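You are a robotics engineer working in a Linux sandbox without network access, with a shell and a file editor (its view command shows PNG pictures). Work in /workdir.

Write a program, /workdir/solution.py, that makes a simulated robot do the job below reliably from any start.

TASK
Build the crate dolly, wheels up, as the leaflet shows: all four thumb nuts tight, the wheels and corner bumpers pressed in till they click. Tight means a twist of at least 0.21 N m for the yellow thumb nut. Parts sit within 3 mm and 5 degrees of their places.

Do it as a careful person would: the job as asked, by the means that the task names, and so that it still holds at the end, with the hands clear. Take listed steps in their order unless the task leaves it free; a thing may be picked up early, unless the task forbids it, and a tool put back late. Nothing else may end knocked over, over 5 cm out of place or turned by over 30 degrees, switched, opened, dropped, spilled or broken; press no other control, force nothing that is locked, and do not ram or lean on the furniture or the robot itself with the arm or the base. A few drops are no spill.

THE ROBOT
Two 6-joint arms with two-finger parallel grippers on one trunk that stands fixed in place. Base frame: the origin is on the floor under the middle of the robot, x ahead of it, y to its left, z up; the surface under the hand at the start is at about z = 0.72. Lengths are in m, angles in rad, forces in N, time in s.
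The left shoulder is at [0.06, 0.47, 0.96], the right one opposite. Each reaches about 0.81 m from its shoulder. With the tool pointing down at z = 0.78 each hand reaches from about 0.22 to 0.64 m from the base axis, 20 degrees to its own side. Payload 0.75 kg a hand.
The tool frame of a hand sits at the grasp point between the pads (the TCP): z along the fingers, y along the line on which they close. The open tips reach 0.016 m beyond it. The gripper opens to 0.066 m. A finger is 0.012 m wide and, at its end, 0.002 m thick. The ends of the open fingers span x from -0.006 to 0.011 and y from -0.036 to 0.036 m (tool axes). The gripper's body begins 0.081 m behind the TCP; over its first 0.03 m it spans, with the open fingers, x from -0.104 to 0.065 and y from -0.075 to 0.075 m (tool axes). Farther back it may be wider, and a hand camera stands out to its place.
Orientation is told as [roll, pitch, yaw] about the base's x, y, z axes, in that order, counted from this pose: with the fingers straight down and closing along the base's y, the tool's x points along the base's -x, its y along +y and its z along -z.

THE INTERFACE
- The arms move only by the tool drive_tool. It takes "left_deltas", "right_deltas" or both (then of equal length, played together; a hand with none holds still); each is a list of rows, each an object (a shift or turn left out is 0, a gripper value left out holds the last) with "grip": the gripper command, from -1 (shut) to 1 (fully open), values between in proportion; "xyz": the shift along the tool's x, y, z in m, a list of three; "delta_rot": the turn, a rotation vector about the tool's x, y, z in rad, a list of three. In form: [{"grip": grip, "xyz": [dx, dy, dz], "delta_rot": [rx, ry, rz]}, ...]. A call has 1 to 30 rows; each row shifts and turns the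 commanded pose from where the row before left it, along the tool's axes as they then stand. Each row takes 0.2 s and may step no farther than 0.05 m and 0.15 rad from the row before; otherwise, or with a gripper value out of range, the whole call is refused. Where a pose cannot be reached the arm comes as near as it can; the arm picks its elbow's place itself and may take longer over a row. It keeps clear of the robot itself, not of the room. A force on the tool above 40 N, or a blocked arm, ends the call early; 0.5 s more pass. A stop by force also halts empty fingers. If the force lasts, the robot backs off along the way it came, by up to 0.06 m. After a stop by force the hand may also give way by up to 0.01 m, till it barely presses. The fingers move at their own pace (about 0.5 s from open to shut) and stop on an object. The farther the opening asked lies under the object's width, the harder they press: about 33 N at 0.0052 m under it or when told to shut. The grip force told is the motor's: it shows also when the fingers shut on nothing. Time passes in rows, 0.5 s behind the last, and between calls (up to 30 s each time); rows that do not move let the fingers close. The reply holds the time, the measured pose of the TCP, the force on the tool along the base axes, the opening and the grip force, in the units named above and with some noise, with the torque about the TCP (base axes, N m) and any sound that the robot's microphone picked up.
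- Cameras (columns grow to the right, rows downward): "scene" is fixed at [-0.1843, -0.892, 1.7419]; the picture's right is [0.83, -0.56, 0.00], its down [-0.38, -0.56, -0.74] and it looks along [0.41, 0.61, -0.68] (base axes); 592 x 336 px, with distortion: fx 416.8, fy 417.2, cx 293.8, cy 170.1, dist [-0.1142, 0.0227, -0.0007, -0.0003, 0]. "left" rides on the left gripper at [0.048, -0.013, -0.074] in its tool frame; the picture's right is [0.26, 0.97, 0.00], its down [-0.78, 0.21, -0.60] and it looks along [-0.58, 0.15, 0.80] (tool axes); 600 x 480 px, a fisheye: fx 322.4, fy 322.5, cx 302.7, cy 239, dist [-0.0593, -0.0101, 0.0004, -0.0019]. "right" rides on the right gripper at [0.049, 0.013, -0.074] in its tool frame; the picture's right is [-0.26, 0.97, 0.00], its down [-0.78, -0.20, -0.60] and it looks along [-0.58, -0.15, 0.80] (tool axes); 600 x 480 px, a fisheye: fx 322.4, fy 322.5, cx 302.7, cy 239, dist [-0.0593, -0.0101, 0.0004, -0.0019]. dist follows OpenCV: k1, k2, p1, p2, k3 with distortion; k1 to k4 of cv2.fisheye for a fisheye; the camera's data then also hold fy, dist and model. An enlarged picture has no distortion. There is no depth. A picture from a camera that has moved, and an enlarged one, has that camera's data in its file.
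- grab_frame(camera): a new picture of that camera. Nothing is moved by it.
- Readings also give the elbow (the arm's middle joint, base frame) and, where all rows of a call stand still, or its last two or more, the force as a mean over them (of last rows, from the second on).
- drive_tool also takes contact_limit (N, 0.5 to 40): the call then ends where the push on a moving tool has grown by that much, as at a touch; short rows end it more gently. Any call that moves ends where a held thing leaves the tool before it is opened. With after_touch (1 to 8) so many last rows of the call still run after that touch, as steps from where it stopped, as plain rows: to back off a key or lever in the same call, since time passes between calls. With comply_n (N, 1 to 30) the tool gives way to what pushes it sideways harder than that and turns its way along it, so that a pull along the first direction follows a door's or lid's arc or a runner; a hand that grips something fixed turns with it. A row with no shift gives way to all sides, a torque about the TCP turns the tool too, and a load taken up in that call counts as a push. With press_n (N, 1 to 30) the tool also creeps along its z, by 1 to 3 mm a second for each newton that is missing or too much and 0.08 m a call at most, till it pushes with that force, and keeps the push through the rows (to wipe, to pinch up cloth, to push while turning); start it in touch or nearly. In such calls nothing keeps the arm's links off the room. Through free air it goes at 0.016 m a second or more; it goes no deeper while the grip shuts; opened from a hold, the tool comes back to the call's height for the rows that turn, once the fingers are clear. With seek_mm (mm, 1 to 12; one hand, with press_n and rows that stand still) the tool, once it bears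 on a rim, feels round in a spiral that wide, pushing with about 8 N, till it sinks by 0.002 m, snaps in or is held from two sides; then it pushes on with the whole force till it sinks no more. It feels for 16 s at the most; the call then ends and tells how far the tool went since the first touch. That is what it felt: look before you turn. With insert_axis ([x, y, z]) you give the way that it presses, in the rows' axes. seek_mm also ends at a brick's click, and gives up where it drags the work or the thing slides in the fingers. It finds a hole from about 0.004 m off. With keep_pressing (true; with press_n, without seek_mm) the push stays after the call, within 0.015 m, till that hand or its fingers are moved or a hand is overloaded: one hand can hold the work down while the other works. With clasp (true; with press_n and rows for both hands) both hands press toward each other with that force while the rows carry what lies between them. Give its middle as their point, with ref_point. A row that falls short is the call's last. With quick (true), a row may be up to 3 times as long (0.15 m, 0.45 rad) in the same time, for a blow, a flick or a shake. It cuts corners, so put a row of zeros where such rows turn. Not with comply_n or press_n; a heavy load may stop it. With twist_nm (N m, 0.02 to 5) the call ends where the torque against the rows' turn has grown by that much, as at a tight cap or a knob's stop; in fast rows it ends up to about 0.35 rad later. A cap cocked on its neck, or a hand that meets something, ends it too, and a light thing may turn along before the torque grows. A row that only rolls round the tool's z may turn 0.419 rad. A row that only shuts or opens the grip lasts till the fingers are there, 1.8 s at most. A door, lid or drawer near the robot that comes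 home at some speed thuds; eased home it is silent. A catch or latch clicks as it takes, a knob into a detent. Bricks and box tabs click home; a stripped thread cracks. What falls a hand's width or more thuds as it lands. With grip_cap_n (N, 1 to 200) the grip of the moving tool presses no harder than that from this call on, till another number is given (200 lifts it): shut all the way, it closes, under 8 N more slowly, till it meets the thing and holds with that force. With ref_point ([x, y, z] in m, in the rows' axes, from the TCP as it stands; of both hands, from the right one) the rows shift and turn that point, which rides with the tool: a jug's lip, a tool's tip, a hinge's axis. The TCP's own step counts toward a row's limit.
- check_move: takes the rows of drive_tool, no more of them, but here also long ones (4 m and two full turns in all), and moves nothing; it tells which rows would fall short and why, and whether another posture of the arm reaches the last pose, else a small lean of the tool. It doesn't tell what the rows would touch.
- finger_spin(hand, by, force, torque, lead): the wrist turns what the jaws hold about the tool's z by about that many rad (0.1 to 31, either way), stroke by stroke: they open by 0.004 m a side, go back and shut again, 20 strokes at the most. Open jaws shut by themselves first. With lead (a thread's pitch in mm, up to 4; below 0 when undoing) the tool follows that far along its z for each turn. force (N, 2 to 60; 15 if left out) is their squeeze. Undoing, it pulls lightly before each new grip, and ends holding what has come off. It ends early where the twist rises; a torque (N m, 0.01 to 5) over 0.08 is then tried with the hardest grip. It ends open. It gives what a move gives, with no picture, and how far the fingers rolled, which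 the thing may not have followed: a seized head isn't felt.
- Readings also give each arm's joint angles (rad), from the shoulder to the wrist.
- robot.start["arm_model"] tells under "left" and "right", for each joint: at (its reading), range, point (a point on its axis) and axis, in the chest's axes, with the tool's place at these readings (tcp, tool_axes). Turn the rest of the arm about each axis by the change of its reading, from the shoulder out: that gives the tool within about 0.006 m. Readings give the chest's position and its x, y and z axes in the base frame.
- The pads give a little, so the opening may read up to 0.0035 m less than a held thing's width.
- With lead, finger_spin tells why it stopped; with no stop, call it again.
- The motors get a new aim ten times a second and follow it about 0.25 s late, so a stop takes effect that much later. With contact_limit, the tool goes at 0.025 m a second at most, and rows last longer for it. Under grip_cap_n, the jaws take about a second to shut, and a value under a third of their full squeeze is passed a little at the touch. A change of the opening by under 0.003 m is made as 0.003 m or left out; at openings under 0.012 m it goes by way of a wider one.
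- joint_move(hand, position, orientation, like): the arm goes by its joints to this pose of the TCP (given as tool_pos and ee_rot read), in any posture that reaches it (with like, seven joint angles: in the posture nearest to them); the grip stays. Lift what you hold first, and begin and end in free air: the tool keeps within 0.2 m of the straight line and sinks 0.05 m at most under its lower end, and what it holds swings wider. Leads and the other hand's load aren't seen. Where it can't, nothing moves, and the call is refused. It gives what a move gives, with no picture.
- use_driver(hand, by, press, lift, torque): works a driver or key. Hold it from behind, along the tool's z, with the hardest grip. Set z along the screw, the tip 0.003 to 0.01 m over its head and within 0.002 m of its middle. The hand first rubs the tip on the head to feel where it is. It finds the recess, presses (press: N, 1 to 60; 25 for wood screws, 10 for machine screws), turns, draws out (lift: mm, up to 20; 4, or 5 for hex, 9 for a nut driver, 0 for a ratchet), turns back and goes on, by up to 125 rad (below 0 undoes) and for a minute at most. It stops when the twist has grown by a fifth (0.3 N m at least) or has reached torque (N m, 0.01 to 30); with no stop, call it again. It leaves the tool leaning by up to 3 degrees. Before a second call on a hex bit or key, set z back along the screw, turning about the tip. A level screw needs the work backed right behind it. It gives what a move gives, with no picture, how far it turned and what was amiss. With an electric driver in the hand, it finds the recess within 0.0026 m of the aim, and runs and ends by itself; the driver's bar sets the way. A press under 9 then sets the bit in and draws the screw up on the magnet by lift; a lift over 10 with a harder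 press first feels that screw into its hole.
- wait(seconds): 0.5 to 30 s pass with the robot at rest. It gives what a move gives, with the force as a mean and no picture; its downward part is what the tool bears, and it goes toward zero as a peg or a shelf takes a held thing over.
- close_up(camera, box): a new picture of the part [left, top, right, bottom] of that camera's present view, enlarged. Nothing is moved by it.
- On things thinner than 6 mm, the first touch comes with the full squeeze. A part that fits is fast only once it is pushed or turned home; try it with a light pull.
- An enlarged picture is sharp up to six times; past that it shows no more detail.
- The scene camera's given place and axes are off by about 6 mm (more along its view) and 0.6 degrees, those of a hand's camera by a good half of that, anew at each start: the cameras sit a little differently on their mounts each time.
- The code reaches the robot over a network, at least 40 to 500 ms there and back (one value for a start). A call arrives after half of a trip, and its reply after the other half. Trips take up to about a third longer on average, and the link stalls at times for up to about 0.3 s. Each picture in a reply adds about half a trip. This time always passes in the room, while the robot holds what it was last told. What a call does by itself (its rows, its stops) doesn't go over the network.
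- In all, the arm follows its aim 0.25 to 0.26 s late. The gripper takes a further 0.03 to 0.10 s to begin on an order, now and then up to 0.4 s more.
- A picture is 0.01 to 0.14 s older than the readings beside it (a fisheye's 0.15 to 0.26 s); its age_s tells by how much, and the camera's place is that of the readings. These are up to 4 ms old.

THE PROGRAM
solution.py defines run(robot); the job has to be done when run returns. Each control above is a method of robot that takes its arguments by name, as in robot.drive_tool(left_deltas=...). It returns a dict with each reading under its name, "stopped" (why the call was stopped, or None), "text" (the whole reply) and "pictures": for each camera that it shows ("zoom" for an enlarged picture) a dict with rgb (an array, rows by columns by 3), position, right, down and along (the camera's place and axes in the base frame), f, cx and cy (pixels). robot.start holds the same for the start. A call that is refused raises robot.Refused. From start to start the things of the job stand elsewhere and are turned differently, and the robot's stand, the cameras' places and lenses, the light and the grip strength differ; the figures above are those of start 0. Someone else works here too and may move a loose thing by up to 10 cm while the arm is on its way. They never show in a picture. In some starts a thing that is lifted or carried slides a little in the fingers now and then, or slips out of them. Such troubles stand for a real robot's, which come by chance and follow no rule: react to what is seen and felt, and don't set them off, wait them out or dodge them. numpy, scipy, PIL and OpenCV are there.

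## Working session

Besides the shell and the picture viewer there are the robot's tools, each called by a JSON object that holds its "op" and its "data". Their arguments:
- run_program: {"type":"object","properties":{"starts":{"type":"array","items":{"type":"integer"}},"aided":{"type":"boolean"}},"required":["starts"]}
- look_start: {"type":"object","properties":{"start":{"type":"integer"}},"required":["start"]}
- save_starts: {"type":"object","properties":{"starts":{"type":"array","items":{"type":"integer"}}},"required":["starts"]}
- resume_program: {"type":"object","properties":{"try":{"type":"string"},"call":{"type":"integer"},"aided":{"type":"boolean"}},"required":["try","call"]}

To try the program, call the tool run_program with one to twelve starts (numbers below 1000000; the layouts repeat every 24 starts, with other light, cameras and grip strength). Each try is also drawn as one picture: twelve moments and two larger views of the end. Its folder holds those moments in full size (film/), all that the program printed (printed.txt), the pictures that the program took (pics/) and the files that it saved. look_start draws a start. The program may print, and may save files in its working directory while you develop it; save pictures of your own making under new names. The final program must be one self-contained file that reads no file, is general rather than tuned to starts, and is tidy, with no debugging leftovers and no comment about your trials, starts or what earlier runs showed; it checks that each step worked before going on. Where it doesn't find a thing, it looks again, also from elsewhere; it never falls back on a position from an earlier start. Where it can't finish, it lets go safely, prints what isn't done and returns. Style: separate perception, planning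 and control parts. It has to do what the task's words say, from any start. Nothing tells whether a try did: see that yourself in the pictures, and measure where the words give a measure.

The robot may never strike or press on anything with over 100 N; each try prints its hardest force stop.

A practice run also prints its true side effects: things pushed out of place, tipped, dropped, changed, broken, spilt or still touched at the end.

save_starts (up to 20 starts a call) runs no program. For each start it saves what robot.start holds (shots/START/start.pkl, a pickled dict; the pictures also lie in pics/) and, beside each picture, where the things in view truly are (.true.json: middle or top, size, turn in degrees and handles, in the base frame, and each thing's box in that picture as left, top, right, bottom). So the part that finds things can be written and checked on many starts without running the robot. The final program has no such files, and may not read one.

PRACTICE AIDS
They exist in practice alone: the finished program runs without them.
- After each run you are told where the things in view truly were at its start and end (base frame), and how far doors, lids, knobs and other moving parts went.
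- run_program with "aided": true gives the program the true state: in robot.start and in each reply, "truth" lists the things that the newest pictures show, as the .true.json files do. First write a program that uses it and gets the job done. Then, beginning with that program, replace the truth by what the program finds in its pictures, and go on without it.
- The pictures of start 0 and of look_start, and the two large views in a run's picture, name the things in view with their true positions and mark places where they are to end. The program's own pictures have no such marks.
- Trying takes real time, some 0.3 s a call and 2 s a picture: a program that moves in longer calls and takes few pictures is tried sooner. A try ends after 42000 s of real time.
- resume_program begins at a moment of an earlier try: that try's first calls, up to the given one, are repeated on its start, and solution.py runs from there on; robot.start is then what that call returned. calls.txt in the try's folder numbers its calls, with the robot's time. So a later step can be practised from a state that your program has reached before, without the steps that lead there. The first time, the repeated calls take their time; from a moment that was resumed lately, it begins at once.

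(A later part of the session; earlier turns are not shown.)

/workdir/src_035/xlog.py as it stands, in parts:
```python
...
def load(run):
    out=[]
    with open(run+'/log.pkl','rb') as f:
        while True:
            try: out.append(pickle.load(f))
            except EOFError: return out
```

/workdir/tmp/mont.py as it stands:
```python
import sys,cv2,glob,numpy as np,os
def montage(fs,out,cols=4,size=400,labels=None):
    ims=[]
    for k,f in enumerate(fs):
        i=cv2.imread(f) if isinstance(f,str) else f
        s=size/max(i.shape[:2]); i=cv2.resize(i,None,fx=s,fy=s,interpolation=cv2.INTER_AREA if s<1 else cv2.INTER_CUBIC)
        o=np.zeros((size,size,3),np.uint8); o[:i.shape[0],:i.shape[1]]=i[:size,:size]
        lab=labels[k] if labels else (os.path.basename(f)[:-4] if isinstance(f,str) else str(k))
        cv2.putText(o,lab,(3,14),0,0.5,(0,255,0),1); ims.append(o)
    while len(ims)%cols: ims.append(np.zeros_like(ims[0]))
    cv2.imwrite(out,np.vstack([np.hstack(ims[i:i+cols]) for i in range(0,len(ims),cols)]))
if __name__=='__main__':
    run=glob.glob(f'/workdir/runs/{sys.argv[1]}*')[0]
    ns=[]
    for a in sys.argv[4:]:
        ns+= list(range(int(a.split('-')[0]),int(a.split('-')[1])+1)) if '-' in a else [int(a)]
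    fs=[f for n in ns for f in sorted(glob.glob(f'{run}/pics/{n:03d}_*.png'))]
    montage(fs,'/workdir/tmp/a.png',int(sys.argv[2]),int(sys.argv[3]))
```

```bash
cd /workdir; grep -n joint_move runs/035_start144/calls.txt | awk '{printf "%s@%s ", $1, $2}'; echo; ls runs/035_start144/pics | grep png | tr '\n' ' ' | tail -c 2200; echo; awk '$1>=455 && $1<=560 {printf "%s:%s:%s ", $1,$2,substr($4,1,1)}' runs/035_start144/calls.txt
```

```text
1:1@1.1 2:2@2.0 233:233@373.2 243:243@386.9 281:281@452.7 292:292@471.3 567:567@904.3 577:577@921.4 588:588@939.6 599:599@957.6 609:609@974.7 619:619@991.7 629:629@1008.9 640:640@1026.9 651:651@1045.0 662:662@1063.2 672:672@1080.6 682:682@1097.8 692:692@1115.2 703:703@1133.7 713:713@1150.8 723:723@1168.1 733:733@1185.5 746:746@1206.2 757:757@1224.4 767:767@1241.7 777:777@1258.9 788:788@1277.1 798:798@1294.4 810:810@1313.8 821:821@1332.7 832:832@1350.8 842:842@1368.0 852:852@1385.3 862:862@1402.5 872:872@1419.7 883:883@1437.8 893:893@1455.0 903:903@1472.3 914:914@1490.7 926:926@1510.0 
g 051_right.png 053_right.png 062_right.png 064_right.png 070_right.png 072_right.png 085_right.png 089_right.png 094_right.png 096_right.png 107_right.png 109_right.png 112_right.png 115_right.png 124_right.png 126_right.png 133_right.png 136_right.png 140_right.png 142_right.png 149_right.png 151_right.png 154_right.png 159_right.png 162_right.png 167_left.png 169_left.png 177_left.png 179_left.png 184_left.png 188_left.png 191_left.png 195_left.png 197_left.png 204_left.png 207_left.png 213_left.png 217_left.png 221_left.png 225_right.png 227_right.png 239_right.png 241_right.png 249_right.png 253_right.png 257_right.png 260_left.png 262_left.png 271_left.png 273_left.png 283_right.png 285_right.png 294_right.png 296_right.png 306_right.png 309_right.png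 313_left.png 315_left.png 324_left.png 326_left.png 335_right.png 337_right.png 347_right.png 354_right.png 363_right.png 371_right.png 379_right.png 401_right.png 424_right.png 428_right.png 436_right.png 438_right.png 441_right.png 447_left.png 450_left.png 458_left.png 460_left.png 466_left.png 469_left.png 475_right.png 477_right.png 485_left.png 487_left.png 500_left.png 508_left.png 516_left.png 526_left.png 533_left.png 552_left.png 579_left.png 587_left.png 589_left.png 591_left.png 600_left.png 607_left.png 612_left.png 614_left.png 622_left.png 624_left.png 632_left.png 634_left.png 644_left.png 646_left.png 655_left.png 657_left.png 665_left.png 667_left.png 676_left.png 678_left.png 687_left.png 689_left.png 697_left.png 699_left.png 709_left.png 711_left.png 720_left.png 722_left.png 730_left.png 732_left.png 741_left.png 743_left.png 752_left.png 754_left.png 762_left.png 764_left.png 772_left.png 774_left.png 783_left.png 785_left.png 794_left.png 796_left.png 806_left.png 808_left.png 818_left.png 820_left.png 828_left.png 830_left.png 838_left.png 840_left.png 849_left.png 851_left.png 860_left.png 862_left.png 872_left.png 874_left.png 884_left.png 886_left.png 894_left.png 896_left.png 905_left.png 907_left.png 915_left.png 917_left.png 925_left.png 927_left.png 935_left.png 937_left.png 947_left.png 949_left.png 957_left.png 959_left.png 967_left.png 969_left.png 978_left.png 980_left.png 
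455:724.4:d 456:728.1:d 457:729.5:d 458:730.6:d 459:734.3:d 460:734.4:g 461:736.0:d 462:737.0:d 463:740.7:d 464:742.2:d 465:743.3:d 466:744.3:d 467:748.0:d 468:748.1:g 469:749.7:d 470:750.8:d 471:751.8:d 472:753.4:d 473:757.0:d 474:758.5:d 475:759.5:d 476:763.2:d 477:763.3:g 478:765.0:d 479:766.5:d 480:770.2:d 481:771.9:d 482:772.9:d 483:776.6:d 484:776.7:g 485:778.3:d 486:779.3:d 487:780.4:d 488:781.4:d 489:783.9:d 490:784.9:d 491:786.4:d 492:787.8:d 493:789.3:d 494:790.7:d 495:792.2:d 496:793.6:d 497:795.1:d 498:796.4:d 499:797.9:d 500:798.9:d 501:802.6:d 502:802.7:g 503:804.3:d 504:805.3:d 505:806.4:d 506:807.4:d 507:808.9:d 508:810.3:d 509:811.8:d 510:813.2:d 511:814.7:d 512:816.1:d 513:817.7:d 514:819.1:d 515:820.6:d 516:822.1:d 517:823.6:d 518:825.1:d 519:826.6:d 520:828.0:d 521:829.5:d 522:830.9:d 523:832.4:d 524:833.5:d 525:834.5:d 526:835.6:d 527:836.8:d 528:838.7:d 529:838.8:g 530:840.7:d 531:842.6:d 532:844.6:d 533:848.5:d 534:855.2:d 535:858.0:d 536:858.2:g 537:862.1:d 538:862.3:g 539:864.3:d 540:864.5:g 541:866.0:d 542:867.6:d 543:868.7:d 544:869.7:d 545:871.3:d 546:872.9:d 547:876.2:d 548:877.3:d 549:877.5:g 550:879.5:d 551:880.5:d 552:881.6:d 553:883.0:d 554:884.5:d 555:886.4:d 556:886.5:g 557:890.8:d 558:891.7:d 559:895.9:d 560:896.0:g 
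```

```bash
cd /workdir/tmp; python3 mont.py 035_start144 3 520 579 612 614 622 624 980
```

```text
(no output)
```

View /workdir/tmp/a.png

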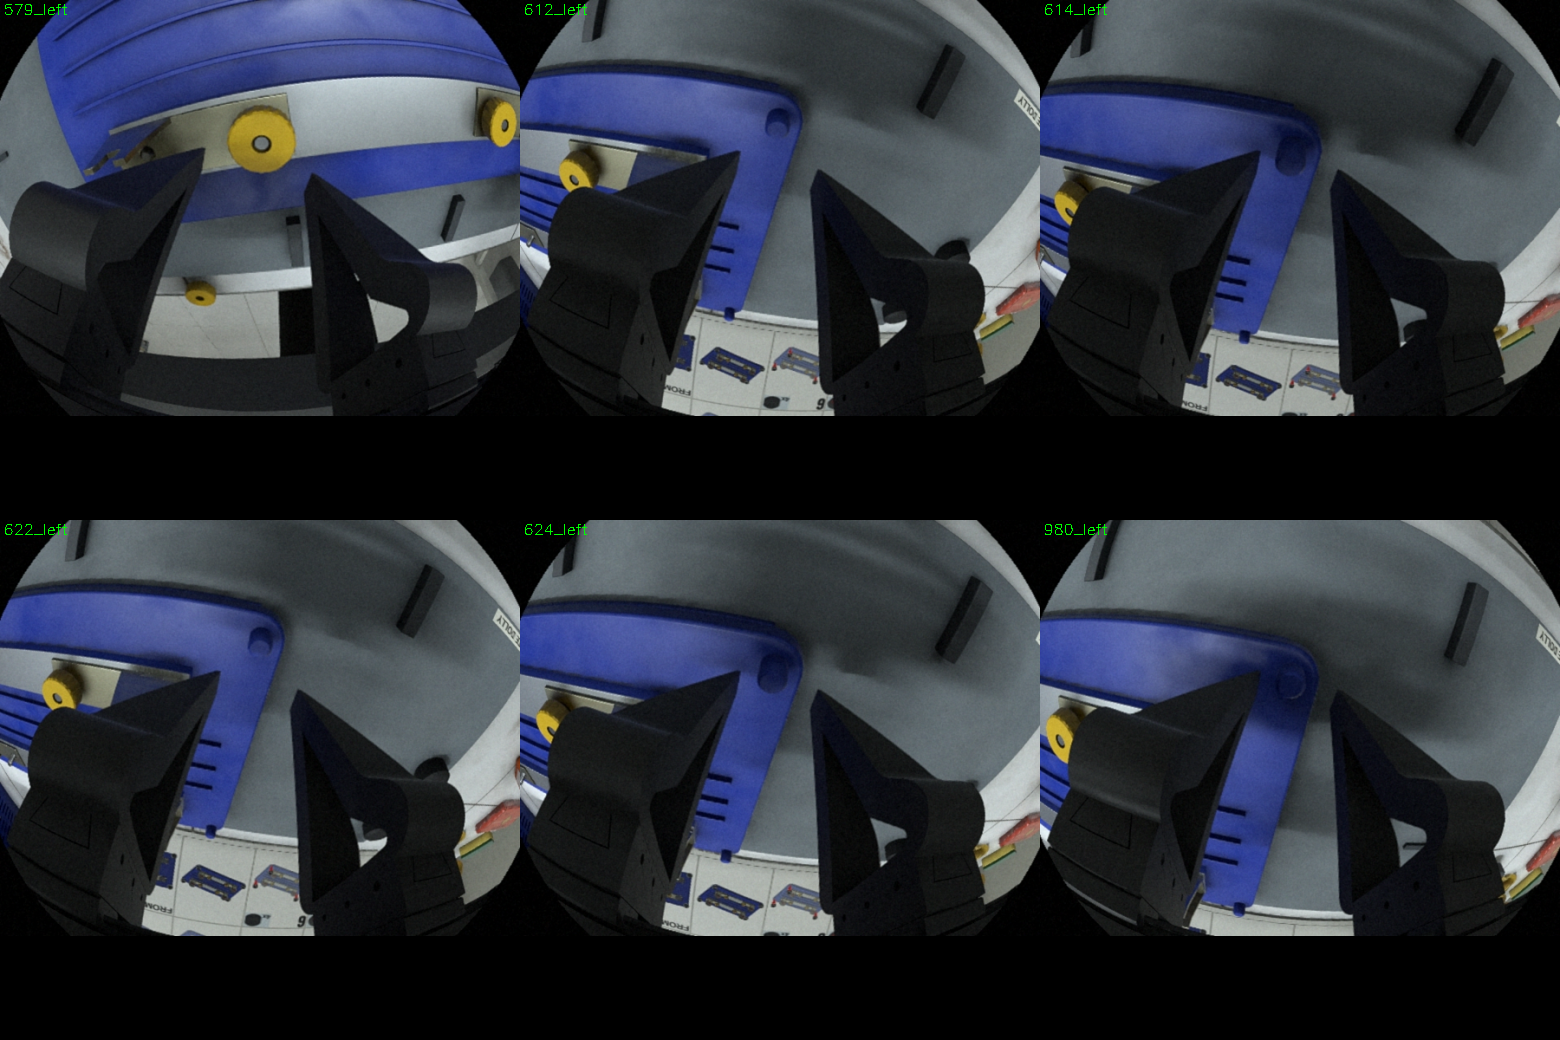

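```bash
cd /workdir; cat src/p8_plan.py
```

```text
from p7_room import *
from p5_hand import *
from collections import Counter, namedtuple
# ======================================================================
# Planning: poses and ways for the hands
# ======================================================================

HOVER = 45 * MM
LONGEST = 0.597
MOST_ROLL = {"brace": 0.65, "nut": 0.4}


def strain(chain, tools, slack=0.0):
    """How awkward each pose is for the arm; endless where the arm cannot take it."""
    q, stretch = chain.solve(tools), chain.stretch(tools)
    lean = np.arccos(np.clip(-tools[..., 2, 2], -1, 1))
    cost = ((lean / (30 * DEG)) ** 2 + 0.5 * q[..., 3] ** 2 + 1.5 * ramp(stretch, 0.575, LONGEST)
            + ramp(stretch, 0.26, 0.18) + ramp(np.abs(q[..., 5]), 2.2, 2.9)
            + ramp(q[..., 4], 0.6, 0.3) + ramp(q[..., 4], 1.9, 2.1))
    hovering = np.linalg.norm(chain.wrist(tools) + HOVER * EZ, axis=-1)
    possible = (chain.allows(q, 0.06 - 12 * slack) & (np.maximum(stretch, hovering - 3 * MM) < LONGEST + slack)
                & (np.abs(q[..., 3]) < 1.7 + 25 * slack) & (lean < 66 * DEG + 25 * slack))
    return np.where(possible, cost, np.inf)


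def pose_costs(hand, kind, tools, fingers, relief, slack=0.0):
    """The cost of coming straight down to each of these poses; the slack eases the limits."""
    level = np.abs(tools[..., 2, 1]) < MOST_ROLL.get(kind, 0.25) + 20 * slack
    costs = np.where(level, strain(hand.chain, tools, slack), np.inf)
    left = np.isfinite(costs)
    gaps = relief.gaps(tools[left], BODY_POINTS[hand.side], Relief.WIDE)
    costs[left] += np.where(gaps < 9 * MM - 1.5 * slack, np.inf, 2 * ramp(gaps, 22 * MM, 9 * MM))
    left = np.isfinite(costs)
    costs[left] += relief.crowding(tools[left], fingers, 0.5 * MM - slack)
    return costs


def grip_costs(hand, kind, frame, relief, grips=None, slack=0.0, turns=SYMMETRIES):
    """For a part at this pose: the cost of each grip (rows) in each turn about the part (columns)."""
    grips = grips or GRIPS[kind]
    tools = frame @ turns[kind] @ np.array([grip.tool for grip in grips])[:, None]
    costs = np.empty(tools.shape[:2])
    for width in {grip.width for grip in grips}:
        rows = [k for k, grip in enumerate(grips) if grip.width == width]
        costs[rows] = pose_costs(hand, kind, tools[rows], grips[rows[0]].fingers, relief, slack)
    return costs + [[grip.cost] for grip in grips]


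def place_costs(hand, kind, world, place, relief, grips=None, slack=0.0):
    """The grip costs at a seat or a spot; over a corner of the deck the camera sees most if it looks inwards."""
    costs = grip_costs(hand, kind, world.carrier_frame(place.carrier) @ place.local, relief, grips, slack)
    if kind == "bumper" and isinstance(place, Seat):
        costs += 0.8 * (1 + SYMMETRIES[kind][:, :2, 0] @ unit(np.sign(place.local[:2, 3])))
    return costs


def within_reach(chain, tool):
    """The pose, drawn towards the shoulder if it is too far out."""
    return shifted(tool, -unit(chain.wrist(tool)) * max(0, chain.stretch(tool) - LONGEST - 3 * MM))


def hand_points(hand):
    """In the tool's axes: points on the hand and on what it holds."""
    load = [carry(hand.load.local, PART_POINTS[hand.load.kind])] if hand.load else []
    return np.vstack([finger_points(hand.width), BODY_POINTS[hand.side], *load])


def route(hand, start, goal, relief):
    """Poses that take the hand and its load from start to goal, no higher than they must be; or None."""
    chain = hand.chain
    first, last = chain.solve(start), chain.solve(goal)
    count = math.ceil(max(np.abs(last - first).max() / 0.11, np.linalg.norm(goal[:3, 3] - start[:3, 3]) / 0.03, 1))
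    shares = np.linspace(0, 1, count + 1)
    points, margin = hand_points(hand), 28 * MM if hand.load and hand.load.kind == "brace" else 14 * MM
    for bow in (0, 0.06, 0.12, -0.06):
        tools = np.array([chain.forward(first + share * (last - first)) for share in shares])
        tools[:, :3, 3] = np.linspace(start[:3, 3], goal[:3, 3], count + 1)
        tools[:, 0, 3] -= bow * np.sin(math.pi * shares)
        lacks = np.maximum(margin - relief.gaps(tools, points, Relief.WIDE), 0)
        rises = [lacks[max(0, k - 2):k + 3].max() for k in range(count + 1)]
        tools = [within_reach(chain, shifted(tool, rise * EZ)) for tool, rise in zip(tools, rises)]
        tools = [*line(start, tools[0], 0.02)[:-1], *tools, *line(tools[-1], goal, 0.015)]
        q = chain.solve(np.array(tools))
        if max(rises) < 0.16 and chain.allows(q, -0.05).all() and np.abs(np.diff(q, axis=0)).max() < 0.5:
            return tools


def viewpoint(hand, point, distance=0.24, swing=0.0):
    """A pose from which the hand's camera has the point in plain view; or None."""
    away = point - hand.chain.shoulder
    for pitch in range(0, 41, 10):
        tool = tool_pose((0.5 * math.atan2(away[1], away[0]) + swing) / DEG, pitch)
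        tool[:3, 3] = point - tool[:3, :3] @ (distance * about_y(-20 * DEG)[:, 2] + hand.mount[:3, 3])
        if hand.chain.stretch(tool) < 0.59 and hand.chain.allows(hand.chain.solve(tool), 0.1):
            return tool


# ======================================================================
# Planning: where the deck stands while the hands work on it
# ======================================================================

BLOCK_EDGE = BLOCK_X + BLOCK_HALF[0]
HOME = tuple(DECK_HOME[:2, 3])
NEAR_STATION = 12 * MM
STATIONS = [(x * MM, y * MM) for x in (40, 18, -50, -72, -94, -135) for y in range(-55, 56, 11)]


def lifted_deck(station, tilt):
    """On the mat: the deck's pose with its near edge raised."""
    return pose((station[0] + DECK_HALF[0], station[1], 0), about_y(tilt)) @ pose((-DECK_HALF[0], 0, DECK_THICKNESS))


def resting_deck(station):
    """On the mat: the deck lies flat, or with its near part on the braces' blocks, or wholly on them."""
    if station[0] < BLOCK_EDGE:
        return pose((*station, BLOCK_HEIGHT + SLAB))
    rise = (BLOCK_HEIGHT + SLAB - DECK_THICKNESS) * (station[0] - DECK_HALF[0] < BLOCK_EDGE)
    return lifted_deck(station, rise / (station[0] + DECK_HALF[0] - BLOCK_EDGE))


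def clearances(points, start, end, extent):
    """How far the deck stays from these points of the mat, at each moment of its way between two stations."""
    offsets = points[:, None, :2] - np.linspace(start, end, 12)
    return np.maximum(extent[0] - offsets, offsets - extent[1]).max(-1).min(0)


def peg_hold(hand, pitch):
    """On the deck: the tool round the near peg on its side."""
    return tool_pose(0, pitch, (-PEG_X, math.copysign(PEG_Y, hand.chain.shoulder[1]), 2 * MM))


def clear_of_trunk(hand, tool):
    x, _, z = carry(tool, BODY_POINTS[hand.side]).T
    return np.maximum(x - TRUNK_FRONT, z - TRUNK_TOP).min() > 6 * MM


def peg_pitch(hands, decks):
    """A pitch with which these hands can hold their pegs with the deck at these poses; or None."""
    for pitch in (8, 0, -8, -15, -22):
        tools = [(hand, deck @ peg_hold(hand, pitch)) for hand in hands for deck in decks]
        if all(clear_of_trunk(hand, tool) and strain(hand.chain, tool, 2 * MM) < np.inf for hand, tool in tools):
            return pitch


def unease(hands, seat, mat, station):
    """How hard the work on a seat is with the deck at this station."""
    if seat.is_handle:
        return 0.0 if distance(station, HOME) < NEAR_STATION else np.inf
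    deck = mat @ resting_deck(station)
    tools = deck @ seat.local @ PLAIN_GRIPS[seat.kind]
    cost = min(strain(hand.chain, tools).min() + 1.5 * (seat.local[1, 3] * hand.chain.shoulder[1] < 0)
               for hand in hands.values())
    if seat.kind == "nut":
        tools = deck @ seat.local @ SPINNING_POSES
        cost = 0.5 * min(cost, 1.5) + min(strain(hand.chain, tools).min() for hand in hands.values())
    overhang = BLOCK_EDGE - station[0] - seat.local[0, 3]
    if overhang > 0.055:
        return np.inf if seat.kind in ("nut", "wheel") else cost + 0.4
    return 0.7 * cost + 0.3 * (overhang > 0.01) if seat.kind == "wheel" else cost


# ======================================================================
# Planning: the next step of the job
# ======================================================================

Carry = namedtuple("Carry", "cost hand part grip turn seat spot")
Fasten = namedtuple("Fasten", "cost hand seat tool peg_pitch")
Nudge = namedtuple("Nudge", "cost hand part start end")
Shift = namedtuple("Shift", "station pitch")
Spot = namedtuple("Spot", "carrier local plain", defaults=[False])

PRESS_OPENINGS = {"wheel": 22 * MM, "bumper": 0.0}


def spinning_pose(yaw):
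    """From the nut's underside: the pads round the nut, and the middle of the wrist on its axis."""
    return tool_pose(yaw, math.asin(TIP_MIDDLE / (Chain.HAND + TIP)) / DEG, (0, 0, 5.5 * MM))


def pressing_poses(kind):
    """From the part's origin, in the deck's axes: the fingertips' lowest corners on its top."""
    top = BUMPER_HEIGHT if kind == "bumper" else math.sqrt(WHEEL_RADIUS ** 2 - (PRESS_OPENINGS[kind] / 2) ** 2)
    yaws = range(0, 360, 10) if kind == "bumper" else [base + yaw for base in (0, 180) for yaw in range(-30, 31, 10)]
    tools = [(tool_pose(yaw, pitch, (0, 0, top)), pitch) for yaw in yaws for pitch in range(-24, 49, 6)]
    return np.array([shifted(tool, -4.9 * MM * np.sign(pitch) * tool[:3, 0]) for tool, pitch in tools])


def make_spots(kind):
    """Places where a part may be put down for a while; the plain ones lie in a grid on the mat."""
    if kind == "brace":
        return ([Spot("deck", pose(millimetres((-12, y, 4)))) for y in (-90, -65, -40, 0, 40, 65, 90)]
                + [Spot("deck", pose(millimetres((-116, 0, 0))))]
                + [Spot("mat", pose(millimetres((0, y, 0)), about_z(math.pi / 2))) for y in (-385, -245, 245, 385)])
    spots = [Spot("mat", pose((x * MM, y * MM, AXLE_REACH * (kind == "wheel")), about_z(yaw * DEG)), True)
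             for x in range(-140, 141, 40) for y in range(-385, 386, 55)
             for yaw in range(0, 360, 45 if kind == "fork" else 360)]
    if kind == "wheel":
        spots += [Spot("mat", pose((*middle, WHEEL_RADIUS), about_z(math.pi / 2) @ Z_TO_X)) for middle in CHOCKS]
        return spots + [Spot("deck", pose((-14 * MM, y * MM, WHEEL_RADIUS), Z_TO_X)) for y in (-60, -20, 20, 60)]
    if kind == "fork":
        return spots + [Spot("deck", pose(millimetres((-14, y, 4)), about_z(yaw)))
                        for y in (-100, -50, 0, 50, 100) for yaw in (0, math.pi)]
    return spots + [Spot("deck", pose(millimetres((-109, y, 0)))) for y in (-75, -25, 25, 75)]


def side_spots(kind, radius):
    """Places where a round part may stand on its rim, halfway through being turned over."""
    return [Spot("mat", pose((x * MM, y * MM, radius), about_z(yaw * DEG) @ Z_TO_X) @ pose(-MIDDLES[kind]), True)
            for x in (-110, -30, 50) for y in range(-385, 386, 55) for yaw in range(0, 360, 45)]


SPOTS = {kind: make_spots(kind) for kind in KINDS}
SIDE_SPOTS = {"nut": side_spots("nut", 14.7 * MM), "bumper": side_spots("bumper", 18 * MM)}
SPINNING_POSES = np.array([spinning_pose(yaw) for yaw in range(0, 360, 30)])
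PRESSING_POSES = {kind: pressing_poses(kind) for kind in PRESS_OPENINGS}


def cheapest(steps):
    return min((step for step in steps if step and step.cost < np.inf), key=lambda step: step.cost, default=None)


class Planner:
    """Chooses each step anew from the state of the world; what has failed before costs more."""

    EXTRA_CARRY, SKEWED, EASY, HOPELESS = 3.5, 5.0, 1.8, 16.0
    MOST_REGRIPS, MOST_NUDGES = 4, 14

    def __init__(self, hands, world):
        self.hands, self.world = hands, world
        self.failures = Counter()
        self.target, self.nudges, self.impasses, self.may_improvise = None, 0, 0, False

    @property
    def slack(self):
        return min(self.impasses, 3) * MM

    def relent(self):
        """With no step in sight: forgive what has failed, and allow grips with less room."""
        self.impasses += 1
        self.may_improvise = self.impasses > 1
        self.failures.clear()
        self.world.absent.clear()
        for part in self.world.loose():
            part.regrips = 0

    def blame(self, step):
        if isinstance(step, Carry):
            row = GRIPS[step.part.kind].index(step.grip)
            self.failures.update([(step.part, row), (step.part, row, step.turn), (step.seat, row)])
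        elif isinstance(step, Fasten):
            self.failures[step.seat, step.hand] += 1
        elif isinstance(step, Shift):
            self.failures[step.station,] += 1
            self.target = None

    @property
    def station(self):
        return tuple((inverse(self.world.mat) @ self.world.deck)[:2, 3])

    def pick_costs(self, hand, part, relief):
        costs = grip_costs(hand, part.kind, self.world.frame(part), relief, slack=self.slack, turns=PICK_TURNS)
        costs[:, len(SYMMETRIES[part.kind]):] += self.SKEWED
        for key, count in self.failures.items():
            if key[0] is part:
                costs[key[1:]] += count
        return costs

    def seat_costs(self, hand, seat, relief):
        """The cost of each grip at this seat; far seats go first, as parts on the near ones would be in the way."""
        costs = place_costs(hand, seat.kind, self.world, seat, relief, slack=self.slack).min(1)
        costs += (seat.local[0, 3] < 0) * (3 if seat.kind == "wheel" else 1)
        return costs + [self.failures[seat, row] for row in range(len(costs))]

    def carry(self, hand, part, picks, puts, seat=None, spot=None):
        picks = picks[:, :len(SYMMETRIES["brace"])] if seat and seat.kind == "brace" else picks
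        totals = picks.min(1) + puts
        best = totals.argmin()
        return Carry(totals[best] + 2 * ramp(part.score, 0.7, 0.4), hand, part, GRIPS[part.kind][best],
                     picks[best].argmin(), seat, spot)

    def free_spots(self, kind, spots, relief, way):
        """Of these spots, those with room for such a part, off this way of the deck."""
        def cost(spot):
            points = carry(spot.local, PART_POINTS[kind])[:, :2]
            if spot.carrier == "deck":
                return max(0, (np.abs(points) - DECK_HALF).max()) / (30 * MM)
            fits = (np.abs(points) < MAT_HALF - 4 * MM).all() and clearances(points, *way, extent).min() > 25 * MM
            return 1.0 * (spot.plain and kind == "wheel") if fits else np.inf

        extent, points = self.extent(), PART_POINTS[kind]
        spots = [spot for spot in spots if cost(spot) < np.inf]
        frames = np.array([self.world.carrier_frame(spot.carrier) @ spot.local for spot in spots]).reshape(-1, 4, 4)
        costs = relief.crowding(frames, points, (-3 if kind == "wheel" else -0.7) * MM) + [*map(cost, spots)]
        costs += 4 * (relief.gaps(frames, points, Relief.WIDE) < -5 * MM) * [spot.carrier == "mat" for spot in spots]
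        return [(spot, frame, cost) for spot, frame, cost in zip(spots, frames, costs) if cost < np.inf]

    def put_down(self, part, relief, onward, way):
        """The best carry to a free spot, counting what comes after; or else a step that turns the part over."""
        if part.kind == "fork" and part.local[2, 2] < 0.5:
            return self.tip_over(part, relief)
        return (self.carry_to_spot(part, SPOTS[part.kind], 48 if part.kind == "fork" else 12, relief, onward, way)
                or self.carry_to_spot(part, SIDE_SPOTS.get(part.kind, ()), 64, relief, onward, way))

    def carry_to_spot(self, part, spots, count, relief, onward, way):
        spots, steps, known = self.free_spots(part.kind, spots, relief, way), [], {}
        for hand in self.hands.values():
            picks = self.pick_costs(hand, part, relief)
            for k in self.promising(hand, spots, count) if picks.min() < np.inf else ():
                spot, frame, crowding = spots[k]
                if k not in known:
                    known[k] = {h: grip_costs(h, part.kind, frame, relief).min(1) for h in self.hands.values()}
                steps.append(self.carry(hand, part, picks, known[k][hand] + crowding + onward(known[k]), spot=spot))
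        return cheapest(steps)

    def promising(self, hand, spots, count):
        """The special spots, and of the plain ones some in easy reach of this hand and some between the hands."""
        places = np.array([frame[:2, 3] for _, frame, _ in spots]).reshape(-1, 2)
        crowding = 0.1 * np.array([cost for _, _, cost in spots])
        reaches = {h: np.linalg.norm(places - h.chain.shoulder[:2], axis=1) for h in self.hands.values()}
        return {*(k for k, (spot, _, _) in enumerate(spots) if not spot.plain),
                *np.argsort(np.abs(reaches[hand] - 0.42) + crowding)[:count],
                *np.argsort(np.max(list(reaches.values()), axis=0) + crowding)[:count // 2]}

    def nudge(self, part, relief, pushes):
        """The best of these pushes with the shut fingers, each given by its cost, its point and its way."""
        steps, crowded = [], Relief(self.world)
        for cost, point, way in pushes if self.nudges < self.MOST_NUDGES else ():
            tips = point + np.outer((-9 * MM, 22 * MM), unit(way * (1, 1, 0)))
            tools = np.array([[tool_pose(yaw, pitch, end) for end in tips]
                              for yaw in range(0, 360, 20) for pitch in range(0, 41, 10)])
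            for hand in self.hands.values():
                costs = pose_costs(hand, part.kind, tools, finger_points(0), relief).sum(1)
                costs += 5 * (crowded.gaps(tools[:, 0], finger_points(0), Relief.TIGHT) < 0)
                start, end = inverse(self.world.frame(part)) @ tools[costs.argmin()]
                steps.append(Nudge(2 * self.EXTRA_CARRY + cost + costs.min(), hand, part, start, end))
        return cheapest(steps)

    def tip_over(self, fork, relief):
        """A push that tips a fork over which lies on its side or on its cheeks."""
        frame = self.world.frame(fork)
        if abs(frame[2, 0]) > 0.7:
            pushes = [((math.copysign(9.3, frame[2, 0]), -32, 3), -frame[:3, 2])]
        else:
            pushes = [((16.3 * side, -10, 7), -side * frame[:3, 0]) for side in (1, -1)]
        return self.nudge(fork, relief, [(0, carry(frame, millimetres(point)), way) for point, way in pushes])

    def shove(self, part):
        """A push on the top of a part that takes it towards more room on the mat."""
        relief, points = Relief(self.world, [part]), carry(self.world.frame(part), PART_POINTS[part.kind])
        level = points[:, 2].max() - min(0.45 * np.ptp(points[:, 2]), 14 * MM)
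        top, pushes = points[points[:, 2] > level], []
        middle = np.r_[top[:, :2].mean(0), level]
        for way in circle(1, 0, 12):
            moved = points + 22 * MM * way
            cost = -relief.gaps(np.eye(4), moved, Relief.ROOMY) / (3 * MM) + 5 * (1 - self.world.over_mat(moved).mean())
            pushes.append((cost, middle + ((top - middle) @ way).min() * way, way))
        return self.nudge(part, relief, pushes)

    def spot_for_load(self, hand):
        """The nearest spot at which the hand can put down what it holds, as it holds it; or None."""
        relief, part = Relief(self.world), hand.load
        grips = [Grip(inverse(part.local), hand.width)]
        for spots in (SPOTS[part.kind], SIDE_SPOTS.get(part.kind, ())):
            step = cheapest(Carry(grip_costs(hand, part.kind, frame, relief, grips).min() + crowding
                                  + 5 * distance(frame[:3, 3], hand.tool[:3, 3]), hand, part, grips[0], 0, None, spot)
                            for spot, frame, crowding in self.free_spots(part.kind, spots, relief, (self.station,) * 2))
            if step:
                return step

    def put_away(self, part, way):
        def onward(costs):
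            return 0.5 * min(cost.min() for cost in costs.values()) if part.kind != "brace" else 0

        return self.put_down(part, Relief(self.world, [part]), onward, way)

    def robbery(self, part, seat):
        """The cost of taking a part across the deck from a side that needs it."""
        side = np.sign(part.local[1, 3])
        needed = sum(other.kind == part.kind and not other.part and other.local[1, 3] * side > 0
                     for other in self.world.seats)
        spare = sum(other.local[1, 3] * side > 0 for other in self.world.loose(part.kind)) - needed
        return 1.5 * self.EXTRA_CARRY * (part.carrier == "mat" and seat.local[1, 3] * side < 0 and spare < 1)

    def bring(self, parts, seats):
        """The best carry of one of these parts towards one of these seats: straight there, or by way of a new grip."""
        options = []
        for part in parts:
            relief = Relief(self.world, [part])
            puts = {hand: {seat: self.seat_costs(hand, seat, relief) for seat in seats} for hand in self.hands.values()}
            steps = []
            for hand in self.hands.values():
                picks = self.pick_costs(hand, part, relief)
                steps += [self.carry(hand, part, picks, costs + self.robbery(part, seat), seat)
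                          for seat, costs in puts[hand].items()]
            onward = {hand: np.min([costs + self.robbery(part, seat) for seat, costs in puts[hand].items()], axis=0)
                      for hand in puts}
            options.append((part, relief, onward, cheapest(steps)))
        direct = cheapest(option[3] for option in options)
        if direct and direct.cost < 2 * self.EXTRA_CARRY:
            return direct
        return cheapest([direct] + [self.put_down(
            part, relief, lambda costs: self.EXTRA_CARRY + min((costs[h] + puts[h]).min() for h in puts),
            (self.station,) * 2) for part, relief, puts, _ in options if part.regrips < self.MOST_REGRIPS])

    def spin(self, hand, seat):
        """Turning a nut, best with the other hand on a peg that is far enough from it."""
        costs = strain(hand.chain, self.world.deck @ seat.local @ SPINNING_POSES)
        apart = seat.local[1, 3] * hand.chain.shoulder[1] > 0
        pitch = peg_pitch([hand.other], [self.world.deck]) if apart and self.failures[seat, hand] < 2 else None
        return Fasten(costs.min() + (pitch is None) + self.failures[seat, hand], hand, seat, None, pitch)

    def press(self, hand, seat):
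        """Pressing a part home, best so that the push does not load the weak joint of the forearm."""
        poses, fingers = PRESSING_POSES[seat.kind], finger_points(PRESS_OPENINGS[seat.kind])
        tools = self.world.deck @ pose(seat.local[:3, 3]) @ poses
        costs = pose_costs(hand, seat.kind, tools, fingers, Relief(self.world, [seat.part]))
        for k in np.flatnonzero(np.isfinite(costs)):
            costs[k] += (hand.chain.jacobian(hand.chain.solve(tools[k]))[2, 3] / 0.015) ** 2
        return Fasten(costs.min() + self.failures[seat, hand], hand, seat, poses[costs.argmin()], None)

    def fasten(self, seat):
        return cheapest((self.spin if seat.kind == "nut" else self.press)(hand, seat) for hand in self.hands.values())

    def blocks(self, part, seat):
        """Whether a loose part lies on a seat or close to it."""
        points = carry(self.world.deck @ seat.local, PART_POINTS[seat.kind])
        return part.carrier == "deck" and self.world.body(part).distance(points).min() < 4 * MM

    def work(self, seats):
        """The best step on these seats with the deck where it is; what lies in their way goes first."""
        empty = [seat for seat in seats if not seat.part]
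        for part in self.world.loose():
            if any(self.blocks(part, seat) for seat in seats) and part.regrips < self.MOST_REGRIPS:
                step = empty and part.kind == empty[0].kind and self.bring([part], empty)
                step = step or self.put_away(part, (self.station,) * 2)
                if step and step.cost < self.HOPELESS:
                    return step
        step = cheapest(self.fasten(seat) for seat in seats if seat.part)
        return step or (self.bring(self.world.loose(empty[0].kind), empty) if empty else None)

    def extent(self):
        """The corners of the deck with the loose parts that ride on it."""
        points = np.vstack([-DECK_HALF, DECK_HALF, *(carry(part.local, PART_POINTS[part.kind])[:, :2]
                                                     for part in self.world.loose() if part.carrier == "deck")])
        return points.min(0), points.max(0)

    def in_the_way(self, station):
        """The parts on the mat that the deck would come too close to, and those that it would take out of reach."""
        def hinders(part):
            if part.carrier == "deck":
                return self.reaches(part, self.station) and not self.reaches(part, station)
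            gaps = clearances(carry(part.local, PART_POINTS[part.kind]), self.station, station, extent)
            return gaps.min() < min(14 * MM, gaps[0] - 1 * MM)

        extent = self.extent()
        return [part for part in self.world.loose() if hinders(part)]

    def shifting_pitch(self, station):
        return peg_pitch(self.hands.values(), (self.world.deck, self.world.mat @ resting_deck(station)))

    def worth(self, station, stages):
        """How much of the job can be done in its order at this station, less what it takes to get there."""
        worth = -2.0 * len(self.in_the_way(station)) - 6 * np.abs(np.subtract(station, HOME)).sum()
        for seats in stages:
            costs = np.array([unease(self.hands, seat, self.world.mat, station) for seat in seats])
            worth += np.maximum(3 - costs, 0).sum()
            if costs.max() > self.EASY:
                break
        return worth

    def shift(self, station, parts):
        """The next step that takes the deck to this station, with these parts in its way."""
        self.target = station
        if not parts:
            return Shift(station, self.shifting_pitch(station))
        if all(part.regrips < self.MOST_REGRIPS for part in parts):
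            return cheapest(self.put_away(part, (self.station, station)) for part in parts)

    def reaches(self, part, station):
        """Whether a hand can get at a part that rides on the deck, with the deck at this station."""
        frame = self.world.mat @ resting_deck(station) @ part.local
        tools = frame @ SYMMETRIES[part.kind][:, None] @ np.array([grip.tool for grip in GRIPS[part.kind]])
        return any(np.isfinite(strain(hand.chain, tools)[np.abs(tools[..., 2, 1]) < 0.25]).any()
                   for hand in self.hands.values())

    def can_shift(self, station):
        return distance(station, self.station) > NEAR_STATION and self.shifting_pitch(station) is not None

    def move_deck(self, stages, helps):
        """The next step that takes the deck to the best of the stations that help; or None."""
        stations = [station for station in STATIONS
                    if self.failures[station,] < 2 and helps(station) and self.can_shift(station)]
        stuck = {part for part in self.world.loose() if part.regrips >= self.MOST_REGRIPS}
        for station in sorted(stations, key=lambda station: -self.worth(station, stages)):
            parts = self.in_the_way(station)
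            step = stuck.isdisjoint(parts) and self.shift(station, parts)
            if step:
                return step
            stuck.update(parts if stuck.isdisjoint(parts) else ())
        self.target = None

    def is_stuck(self, part):
        relief = Relief(self.world, [part])
        return all(self.pick_costs(hand, part, relief).min() == np.inf for hand in self.hands.values())

    def make_room(self, part):
        """A step that takes a close neighbour away from this part; or None."""
        points = carry(self.world.frame(part), PART_POINTS[part.kind])
        return cheapest(self.put_away(other, (self.station,) * 2) for other in self.world.loose()
                        if other is not part and self.world.body(other).distance(points).min() < 25 * MM)

    def improvise(self, stages):
        """Once for each impasse, and each time in another way: change something, so that a step may open up."""
        def serves(station):
            return any(unease(self.hands, seat, self.world.mat, station) < self.EASY for seat in stages[0])

        if not self.may_improvise:
            return None
        self.may_improvise = False
        needed, stuck = self.world.loose(stages[0][0].kind), list(filter(self.is_stuck, self.world.loose()))
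        parts = [part for part in needed if part in stuck] or stuck or needed
        remedies = [lambda: cheapest(map(self.make_room, parts)), lambda: cheapest(map(self.shove, parts)),
                    lambda: self.move_deck(stages, serves)]
        return next(filter(None, (remedies[(self.impasses + 1 + k) % 3]() for k in range(3))), None)

    def next_step(self, stages):
        """The next step towards the open seats, given stage by stage; or None if there is none."""
        def eases_work(station):
            return any(unease(self.hands, seat, self.world.mat, station) < min(self.EASY - 0.2, cost - 0.4)
                       for seat, cost in costs.items())

        def fetches_part(station):
            return any(self.reaches(part, station) and not self.reaches(part, self.station)
                       for part in self.world.loose(stages[0][0].kind) if part.carrier == "deck")

        step = self.target and self.can_shift(self.target) and self.shift(self.target, self.in_the_way(self.target))
        if step:
            return step
        self.target = None
        costs = {seat: unease(self.hands, seat, self.world.mat, self.station) for seat in stages[0]}
        return (self.work([seat for seat in stages[0] if costs[seat] < self.EASY])
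                or self.move_deck(stages, eases_work)
                or self.work([seat for seat in stages[0] if costs[seat] < np.inf])
                or self.move_deck(stages, fetches_part)
                or self.improvise(stages))
```

```bash
cd /workdir; cat runs/035_start144/pics/614_left.json; echo; cat src/p4_belief.py; cat src/devtail.py
```

```text
{"position": [0.301, 0.1469, 0.8342], "right": [-0.2568, 0.9652, -0.0485], "down": [0.6695, 0.2139, 0.7114], "along": [0.6971, 0.1502, -0.7011], "f": 322.4, "cx": 302.7, "cy": 239.0, "fy": 322.5, "dist": [-0.0593, -0.0101, 0.0004, -0.0019], "model": "fisheye", "age_s": 0.214}
from p0_base import *
from p2_kin import *
from p1b_kit import *
from p3_view import *
# ======================================================================
# Perception: where the hands, the mat and the deck truly are
# ======================================================================

class Belief:
    """A Kalman filter over the errors of both arms' readings and the poses of the mat and deck.

    An arm's error is an offset of each joint, a give in proportion to its load,
    and a small rest that is forgotten as the joint moves on.
    """

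    OFFSET = np.array([15, 15, 25, 25, 30, 25]) * 1e-3
    GIVE = np.array([0, 15, 15, 15, 15, 0]) * 1e-3
    REST = np.array([1.5, 1.5, 2, 2.5, 2.5, 2.5]) * 1e-3
    MEMORY = 0.4
    NUDGE = np.array([0.5, 0.5, 0.1, 0.3, 0.5, 2]) * 1e-3
    BLUR = np.array([0.15, 0.15, 0.15, 0.6, 0.6, 0.6]) * 1e-3

    def __init__(self, chains):
        self.chains = chains
        self.slots = {"left": slice(0, 18), "right": slice(18, 36), "mat": slice(36, 42), "deck": slice(42, 48)}
        self.errors = {side: np.zeros((3, 6)) for side in chains}
        self.angles = {}
        self.frames = {}
        self.covariance = np.diag(np.r_[np.tile(np.r_[self.OFFSET, self.GIVE, self.REST], 2), np.zeros(12)] ** 2)

    def weights(self, side, q):
        return np.array([np.ones(6), self.chains[side].loads(q), np.ones(6)])

    def error(self, side, q):
        return (self.errors[side] * self.weights(side, q)).sum(0)

    def true_tool(self, side, q):
        return self.chains[side].forward(q + self.error(side, q))

    def reading_for(self, side, tool):
        """The joint readings at which the tool truly has this pose."""
        q = self.chains[side].solve(tool)
        return q - self.error(side, q)

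    def follow(self, side, q):
        """Forget the rest of the error as far as the arm has moved."""
        kept = np.exp(-np.linalg.norm(q - self.angles.get(side, q)) / self.MEMORY)
        self.angles[side] = q
        rest = np.arange(48)[self.slots[side]][12:]
        self.errors[side][2] *= kept
        self.covariance[rest] *= kept
        self.covariance[:, rest] *= kept
        self.covariance[rest, rest] += (1 - kept ** 2) * self.REST ** 2

    def place(self, name, frame, spread):
        slot = self.slots[name]
        self.frames[name] = frame
        self.covariance[slot] = self.covariance[:, slot] = 0
        self.loosen(name, spread)

    def loosen(self, name, spread):
        slot = self.slots[name]
        self.covariance[slot, slot] += np.diag(np.square(spread))

    def loosen_about(self, name, pivot, angle):
        """The thing may have turned about an upright axis through the pivot."""
        twist = angle * np.r_[np.cross(EZ, self.frames[name][:3, 3] - pivot), EZ]
        self.covariance[self.slots[name], self.slots[name]] += np.outer(twist, twist)

    def tie(self, name, leader, shares):
        """Make a thing's pose as unsure as that of another, and wrong in the same way."""
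        own, other = self.slots[name], self.slots[leader]
        common = np.diag(shares) @ self.covariance[other, other]
        self.covariance[own, own] += common
        self.covariance[own, other] = self.covariance[other, own] = common

    def rates(self, side, name, pivot):
        """How the thing seems to move about the pivot, to the hand's camera, with each unknown."""
        q = self.angles[side]
        _, points, axes = self.chains[side].links(q)
        joints = np.vstack([np.cross(axes, pivot - points).T, axes.T])
        rates = np.zeros((6, 48))
        rates[:, self.slots[side]] = -np.hstack([joints * w for w in self.weights(side, q)])
        if name:
            own = np.eye(6)
            own[:3, 3:] = np.cross(np.eye(3), pivot - self.frames[name][:3, 3]).T
            rates[:, self.slots[name]] = own
        return rates

    def doubted(self, side, name, doubt):
        """The covariance, widened for an arm that has jumped or a deck that has been nudged."""
        extra = np.zeros(48)
        extra[self.slots[side]][12:] = self.REST
        extra[self.slots["deck"]] = self.NUDGE * (name == "deck")
        return self.covariance + np.diag(np.square(doubt * extra))

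    def spread(self, side, name, pivot, doubt=0):
        rates = self.rates(side, name, pivot)
        return rates @ self.doubted(side, name, doubt) @ rates.T + np.diag(self.BLUR ** 2)

    def learn(self, side, name, fit):
        """Take in what a fit tells, with as much doubt as its surprise calls for."""
        def likelihood(doubt):
            prior = self.spread(side, name, fit.pivot, doubt)
            mix = np.eye(6) + fit.information @ prior
            return fit.evidence @ prior @ np.linalg.solve(mix, fit.evidence) - np.linalg.slogdet(mix)[1]

        doubt = max((0, 1, 2, 4, 8), key=lambda d: likelihood(d) - 3 * math.log2(1 + d))
        rates = self.rates(side, name, fit.pivot)
        mix = np.eye(6) + fit.information @ self.spread(side, name, fit.pivot, doubt)
        self.covariance = self.doubted(side, name, doubt)
        gain = self.covariance @ rates.T @ np.linalg.inv(mix)
        step = gain @ fit.evidence
        self.covariance -= gain @ fit.information @ rates @ self.covariance
        self.covariance = (self.covariance + self.covariance.T) / 2
        for key in self.errors:
            self.errors[key] += step[self.slots[key]].reshape(3, 6)
        for key in self.frames:
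            self.frames[key] = twisted(self.frames[key], step[self.slots[key]])
        return doubt


# development logging
import pickle, sys, time, types
np.set_printoptions(precision=1, suppress=True, linewidth=220)
LOG = {}


def note(*a):
    print(LOG["robot"]._n, *['%.2f' % x if isinstance(x, (float, np.floating)) else x for x in a], file=LOG["f"], flush=True)


def show(view, tag, bodies, others=()):
    LOG["k"] = LOG.get("k", 0) + 1
    image = cv2.resize(view.rgb[:, :, ::-1], None, fx=2, fy=2)
    for x, y in Outline(view, bodies, others).pixels:
        cv2.circle(image, (int(2 * x + 1), int(2 * y + 1)), 1, (0, 255, 0), -1)
    cv2.imwrite('o%04d_%s%d.jpg' % (LOG["robot"]._n, tag, LOG["k"] % 10), image, [cv2.IMWRITE_JPEG_QUALITY, 70])


def checkpoint(job):
    robot, job.rig.robot = job.rig.robot, None
    with open('s%04d.pkl' % robot._n, 'wb') as f:
        pickle.dump(job, f)
    job.rig.robot = robot
    note('CHECKPOINT t=%.0f cpu=%.0f' % (robot._time, time.process_time()))
    if len(job.troubles) >= 12 or time.time() - robot._t > 6800:
        raise SystemExit


class Logged:
    def __init__(s, robot):
        s._r, s.start, s.Refused, s._f = robot, robot.start, robot.Refused, open('log.pkl', 'wb')
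        s._n, s._time, s._t = 0, 0, time.time()
        s._dump('start', {}, robot.start)

    def _dump(s, name, kw, r):
        r = dict(r)
        r['pictures'] = {c: {a: b for a, b in p.items() if a != 'rgb'} for c, p in r.get('pictures', {}).items()}
        pickle.dump((s._n, name, kw, r, time.time() - s._t), s._f)
        s._f.flush()

    def __getattr__(s, name):
        def call(**kw):
            if time.time() - s._t > 7500:
                raise SystemExit('wall time')
            r = getattr(s._r, name)(**kw)
            s._n, s._time = s._n + 1, r.get('time', s._time)
            s._dump(name, kw, r)
            return r
        return call


def run(robot):
    module = sys.modules['p10_job'] = types.ModuleType('p10_job')
    for name, thing in list(globals().items()):
        if isinstance(thing, type) and thing.__module__ == Job.__module__ and thing is not Job:
            thing.__module__ = 'p10_job'
            setattr(module, name, thing)
    Job.__module__, module.Job = 'p10_job', Job
    LOG.update(f=open('x.txt', 'w'), robot=Logged(robot))
    try:
        run_job(LOG["robot"])
    except SystemExit:
        print('stopped early')
```

```bash
cd /workdir; ls runs/035_start144/film; python3 - <<'E'
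import json,glob,numpy as np
np.set_printoptions(precision=1,suppress=True,linewidth=200)
M=np.array([[0.26,0.97,0],[-0.78,0.21,-0.60],[-0.58,0.15,0.80]]).T
u,s,v=np.linalg.svd(M);M=u@v
for f in sorted(glob.glob('runs/035_start144/pics/*_left.json')):
    n=int(f.split('/')[-1][:3])
    if n<300: continue
    j=json.load(open(f));R=np.array([j['right'],j['down'],j['along']]).T@M.T
    p=np.array(j['position'])-R@np.array([0.048,-0.013,-0.074])
    if n<720 or n>940: print(n,p*1000,R[:,2]*100,R[:,1]*100)
E
```

```text
00_0s.png
01_62s.png
02_105s.png
03_165s.png
04_238s.png
05_378s.png
06_522s.png
07_760s.png
08_896s.png
09_1107s.png
10_1294s.png
11_1514s.png
313 [371.5 154.  797.9] [ 15.1   0.4 -98.9] [  3.  100.    0.8]
315 [371.4 152.8 769.2] [ 15.5  -0.6 -98.8] [  3.  100.   -0.1]
324 [371.5 152.9 799.6] [ 15.7   0.  -98.8] [  2.8 100.    0.5]
326 [372.  153.4 770. ] [ 15.6  -0.5 -98.8] [ 3.2 99.9 -0. ]
447 [461.5 426.3 776.9] [-18.4   7.8 -98. ] [30.1 95.4  1.9]
450 [464.6 427.2 744.1] [-18.4   8.4 -97.9] [29.5 95.5  2.6]
458 [414.5  36.9 814.3] [ 13.6  17.6 -97.5] [ 85.6 -51.7   2.6]
460 [412.5  37.2 786.9] [ 12.3  17.7 -97.6] [ 85.8 -51.3   1.5]
466 [412.5  35.9 778.3] [ 12.5  15.6 -98. ] [ 85.6 -51.7   2.7]
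469 [412.8  35.5 811.6] [ 12.7  15.2 -98. ] [ 85.8 -51.3   3.1]
485 [417.4  44.4 824.4] [  3.3   1.7 -99.9] [-97.  -23.9  -3.7]
487 [411.3  47.8 788.3] [   1.9    1.7 -100. ] [-97.4 -22.7  -2.3]
500 [415.2  45.9 776.5] [  3.1   1.9 -99.9] [-97.4 -22.4  -3.4]
508 [415.4  47.9 773.9] [  3.    2.4 -99.9] [-97.4 -22.3  -3.4]
516 [413.6  47.3 773.5] [  2.8   2.3 -99.9] [-97.4 -22.4  -3.3]
526 [410.5  48.4 772.2] [  2.7   2.3 -99.9] [-97.4 -22.3  -3.2]
533 [410.3  49.  772.3] [  3.1   2.2 -99.9] [-97.5 -21.9  -3.5]
552 [408.2  50.1 771.7] [  3.1   2.1 -99.9] [-97.6 -21.4  -3.4]
579 [400.3  47.9 802. ] [   0.8    0.9 -100. ] [-41.4 -91.   -1.1]
587 [251.7 133.2 774.5] [   1.8   -0.1 -100. ] [-23.   97.3  -0.5]
589 [252.1 131.4 774.9] [-15.9  10.5 -98.2] [51.7 85.6  0.8]
591 [252.3 131.3 747.6] [-15.5  11.  -98.2] [52.  85.4  1.3]
600 [468.8 242.1 784.2] [-15.4  11.8 -98.1] [51.6 85.6  2.2]
607 [466.  239.8 777.3] [-13.5   8.7 -98.7] [51.7 85.6  0.4]
612 [361.  159.1 797.8] [ 15.8  -0.4 -98.7] [ -0.  100.   -0.5]
614 [360.1 159.7 768.6] [ 15.8  -0.5 -98.7] [ -0.3 100.   -0.6]
622 [360.6 157.7 800.2] [ 16.2  -0.1 -98.7] [ -0.1 100.   -0.1]
624 [360.7 159.3 770.3] [ 15.8  -0.5 -98.7] [  0.2 100.   -0.4]
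632 [360.1 159.6 799.2] [ 16.2  -0.3 -98.7] [ -0.2 100.   -0.3]
634 [360.5 159.6 769.7] [ 15.8  -0.6 -98.7] [  0.2 100.   -0.6]
644 [360.2 159.7 799.1] [ 16.1  -0.1 -98.7] [  0.4 100.   -0.1]
646 [361.2 159.1 769.9] [ 15.6  -0.4 -98.8] [ -0.3 100.   -0.5]
655 [360.4 158.7 798.7] [ 16.2  -0.3 -98.7] [ -0.3 100.   -0.3]
657 [360.9 159.3 770.3] [ 15.9  -0.7 -98.7] [  0.1 100.   -0.7]
665 [360.3 160.2 798.8] [ 16.   -0.4 -98.7] [ -0.4 100.   -0.4]
667 [361.2 159.8 770.1] [ 16.   -0.5 -98.7] [ -0.3 100.   -0.6]
676 [360.5 159.7 798.6] [ 15.9  -0.3 -98.7] [ -0.  100.   -0.3]
678 [360.3 158.7 769.2] [ 16.   -1.  -98.7] [ -0.2 100.   -1. ]
687 [361.4 158.2 798.2] [ 16.1  -0.5 -98.7] [ -0.2 100.   -0.5]
689 [361.7 159.4 769.4] [ 16.1  -0.9 -98.7] [ -0.1 100.   -0.9]
697 [359.8 158.2 798.9] [ 16.1  -0.4 -98.7] [ -0.1 100.   -0.4]
699 [361.6 158.6 769.9] [ 16.   -0.7 -98.7] [ -0.4 100.   -0.8]
709 [361.6 160.  799.4] [ 16.   -0.5 -98.7] [ -0.  100.   -0.5]
711 [360.9 158.6 769.6] [ 16.2  -0.3 -98.7] [ -0.3 100.   -0.3]
947 [366.1 160.9 796.9] [-11.4  -0.3 -99.3] [ -0.3 100.   -0.3]
949 [366.6 160.4 767.5] [-11.9   0.1 -99.3] [ -0.9 100.    0.2]
957 [362.  158.2 799.2] [ 16.3  -0.7 -98.7] [  0.3 100.   -0.6]
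959 [363.5 157.  770.4] [ 16.2  -0.9 -98.7] [ -0.1 100.   -0.9]
967 [362.1 156.7 799.3] [ 16.1  -0.6 -98.7] [  0.5 100.   -0.6]
969 [363.2 156.9 769.5] [ 15.7  -0.6 -98.8] [  0.2 100.   -0.6]
978 [367.6 160.1 796.4] [-11.5   0.2 -99.3] [ -0.1 100.    0.2]
980 [367.3 159.4 767.8] [-11.8   0.1 -99.3] [ -0.2 100.    0.2]
```

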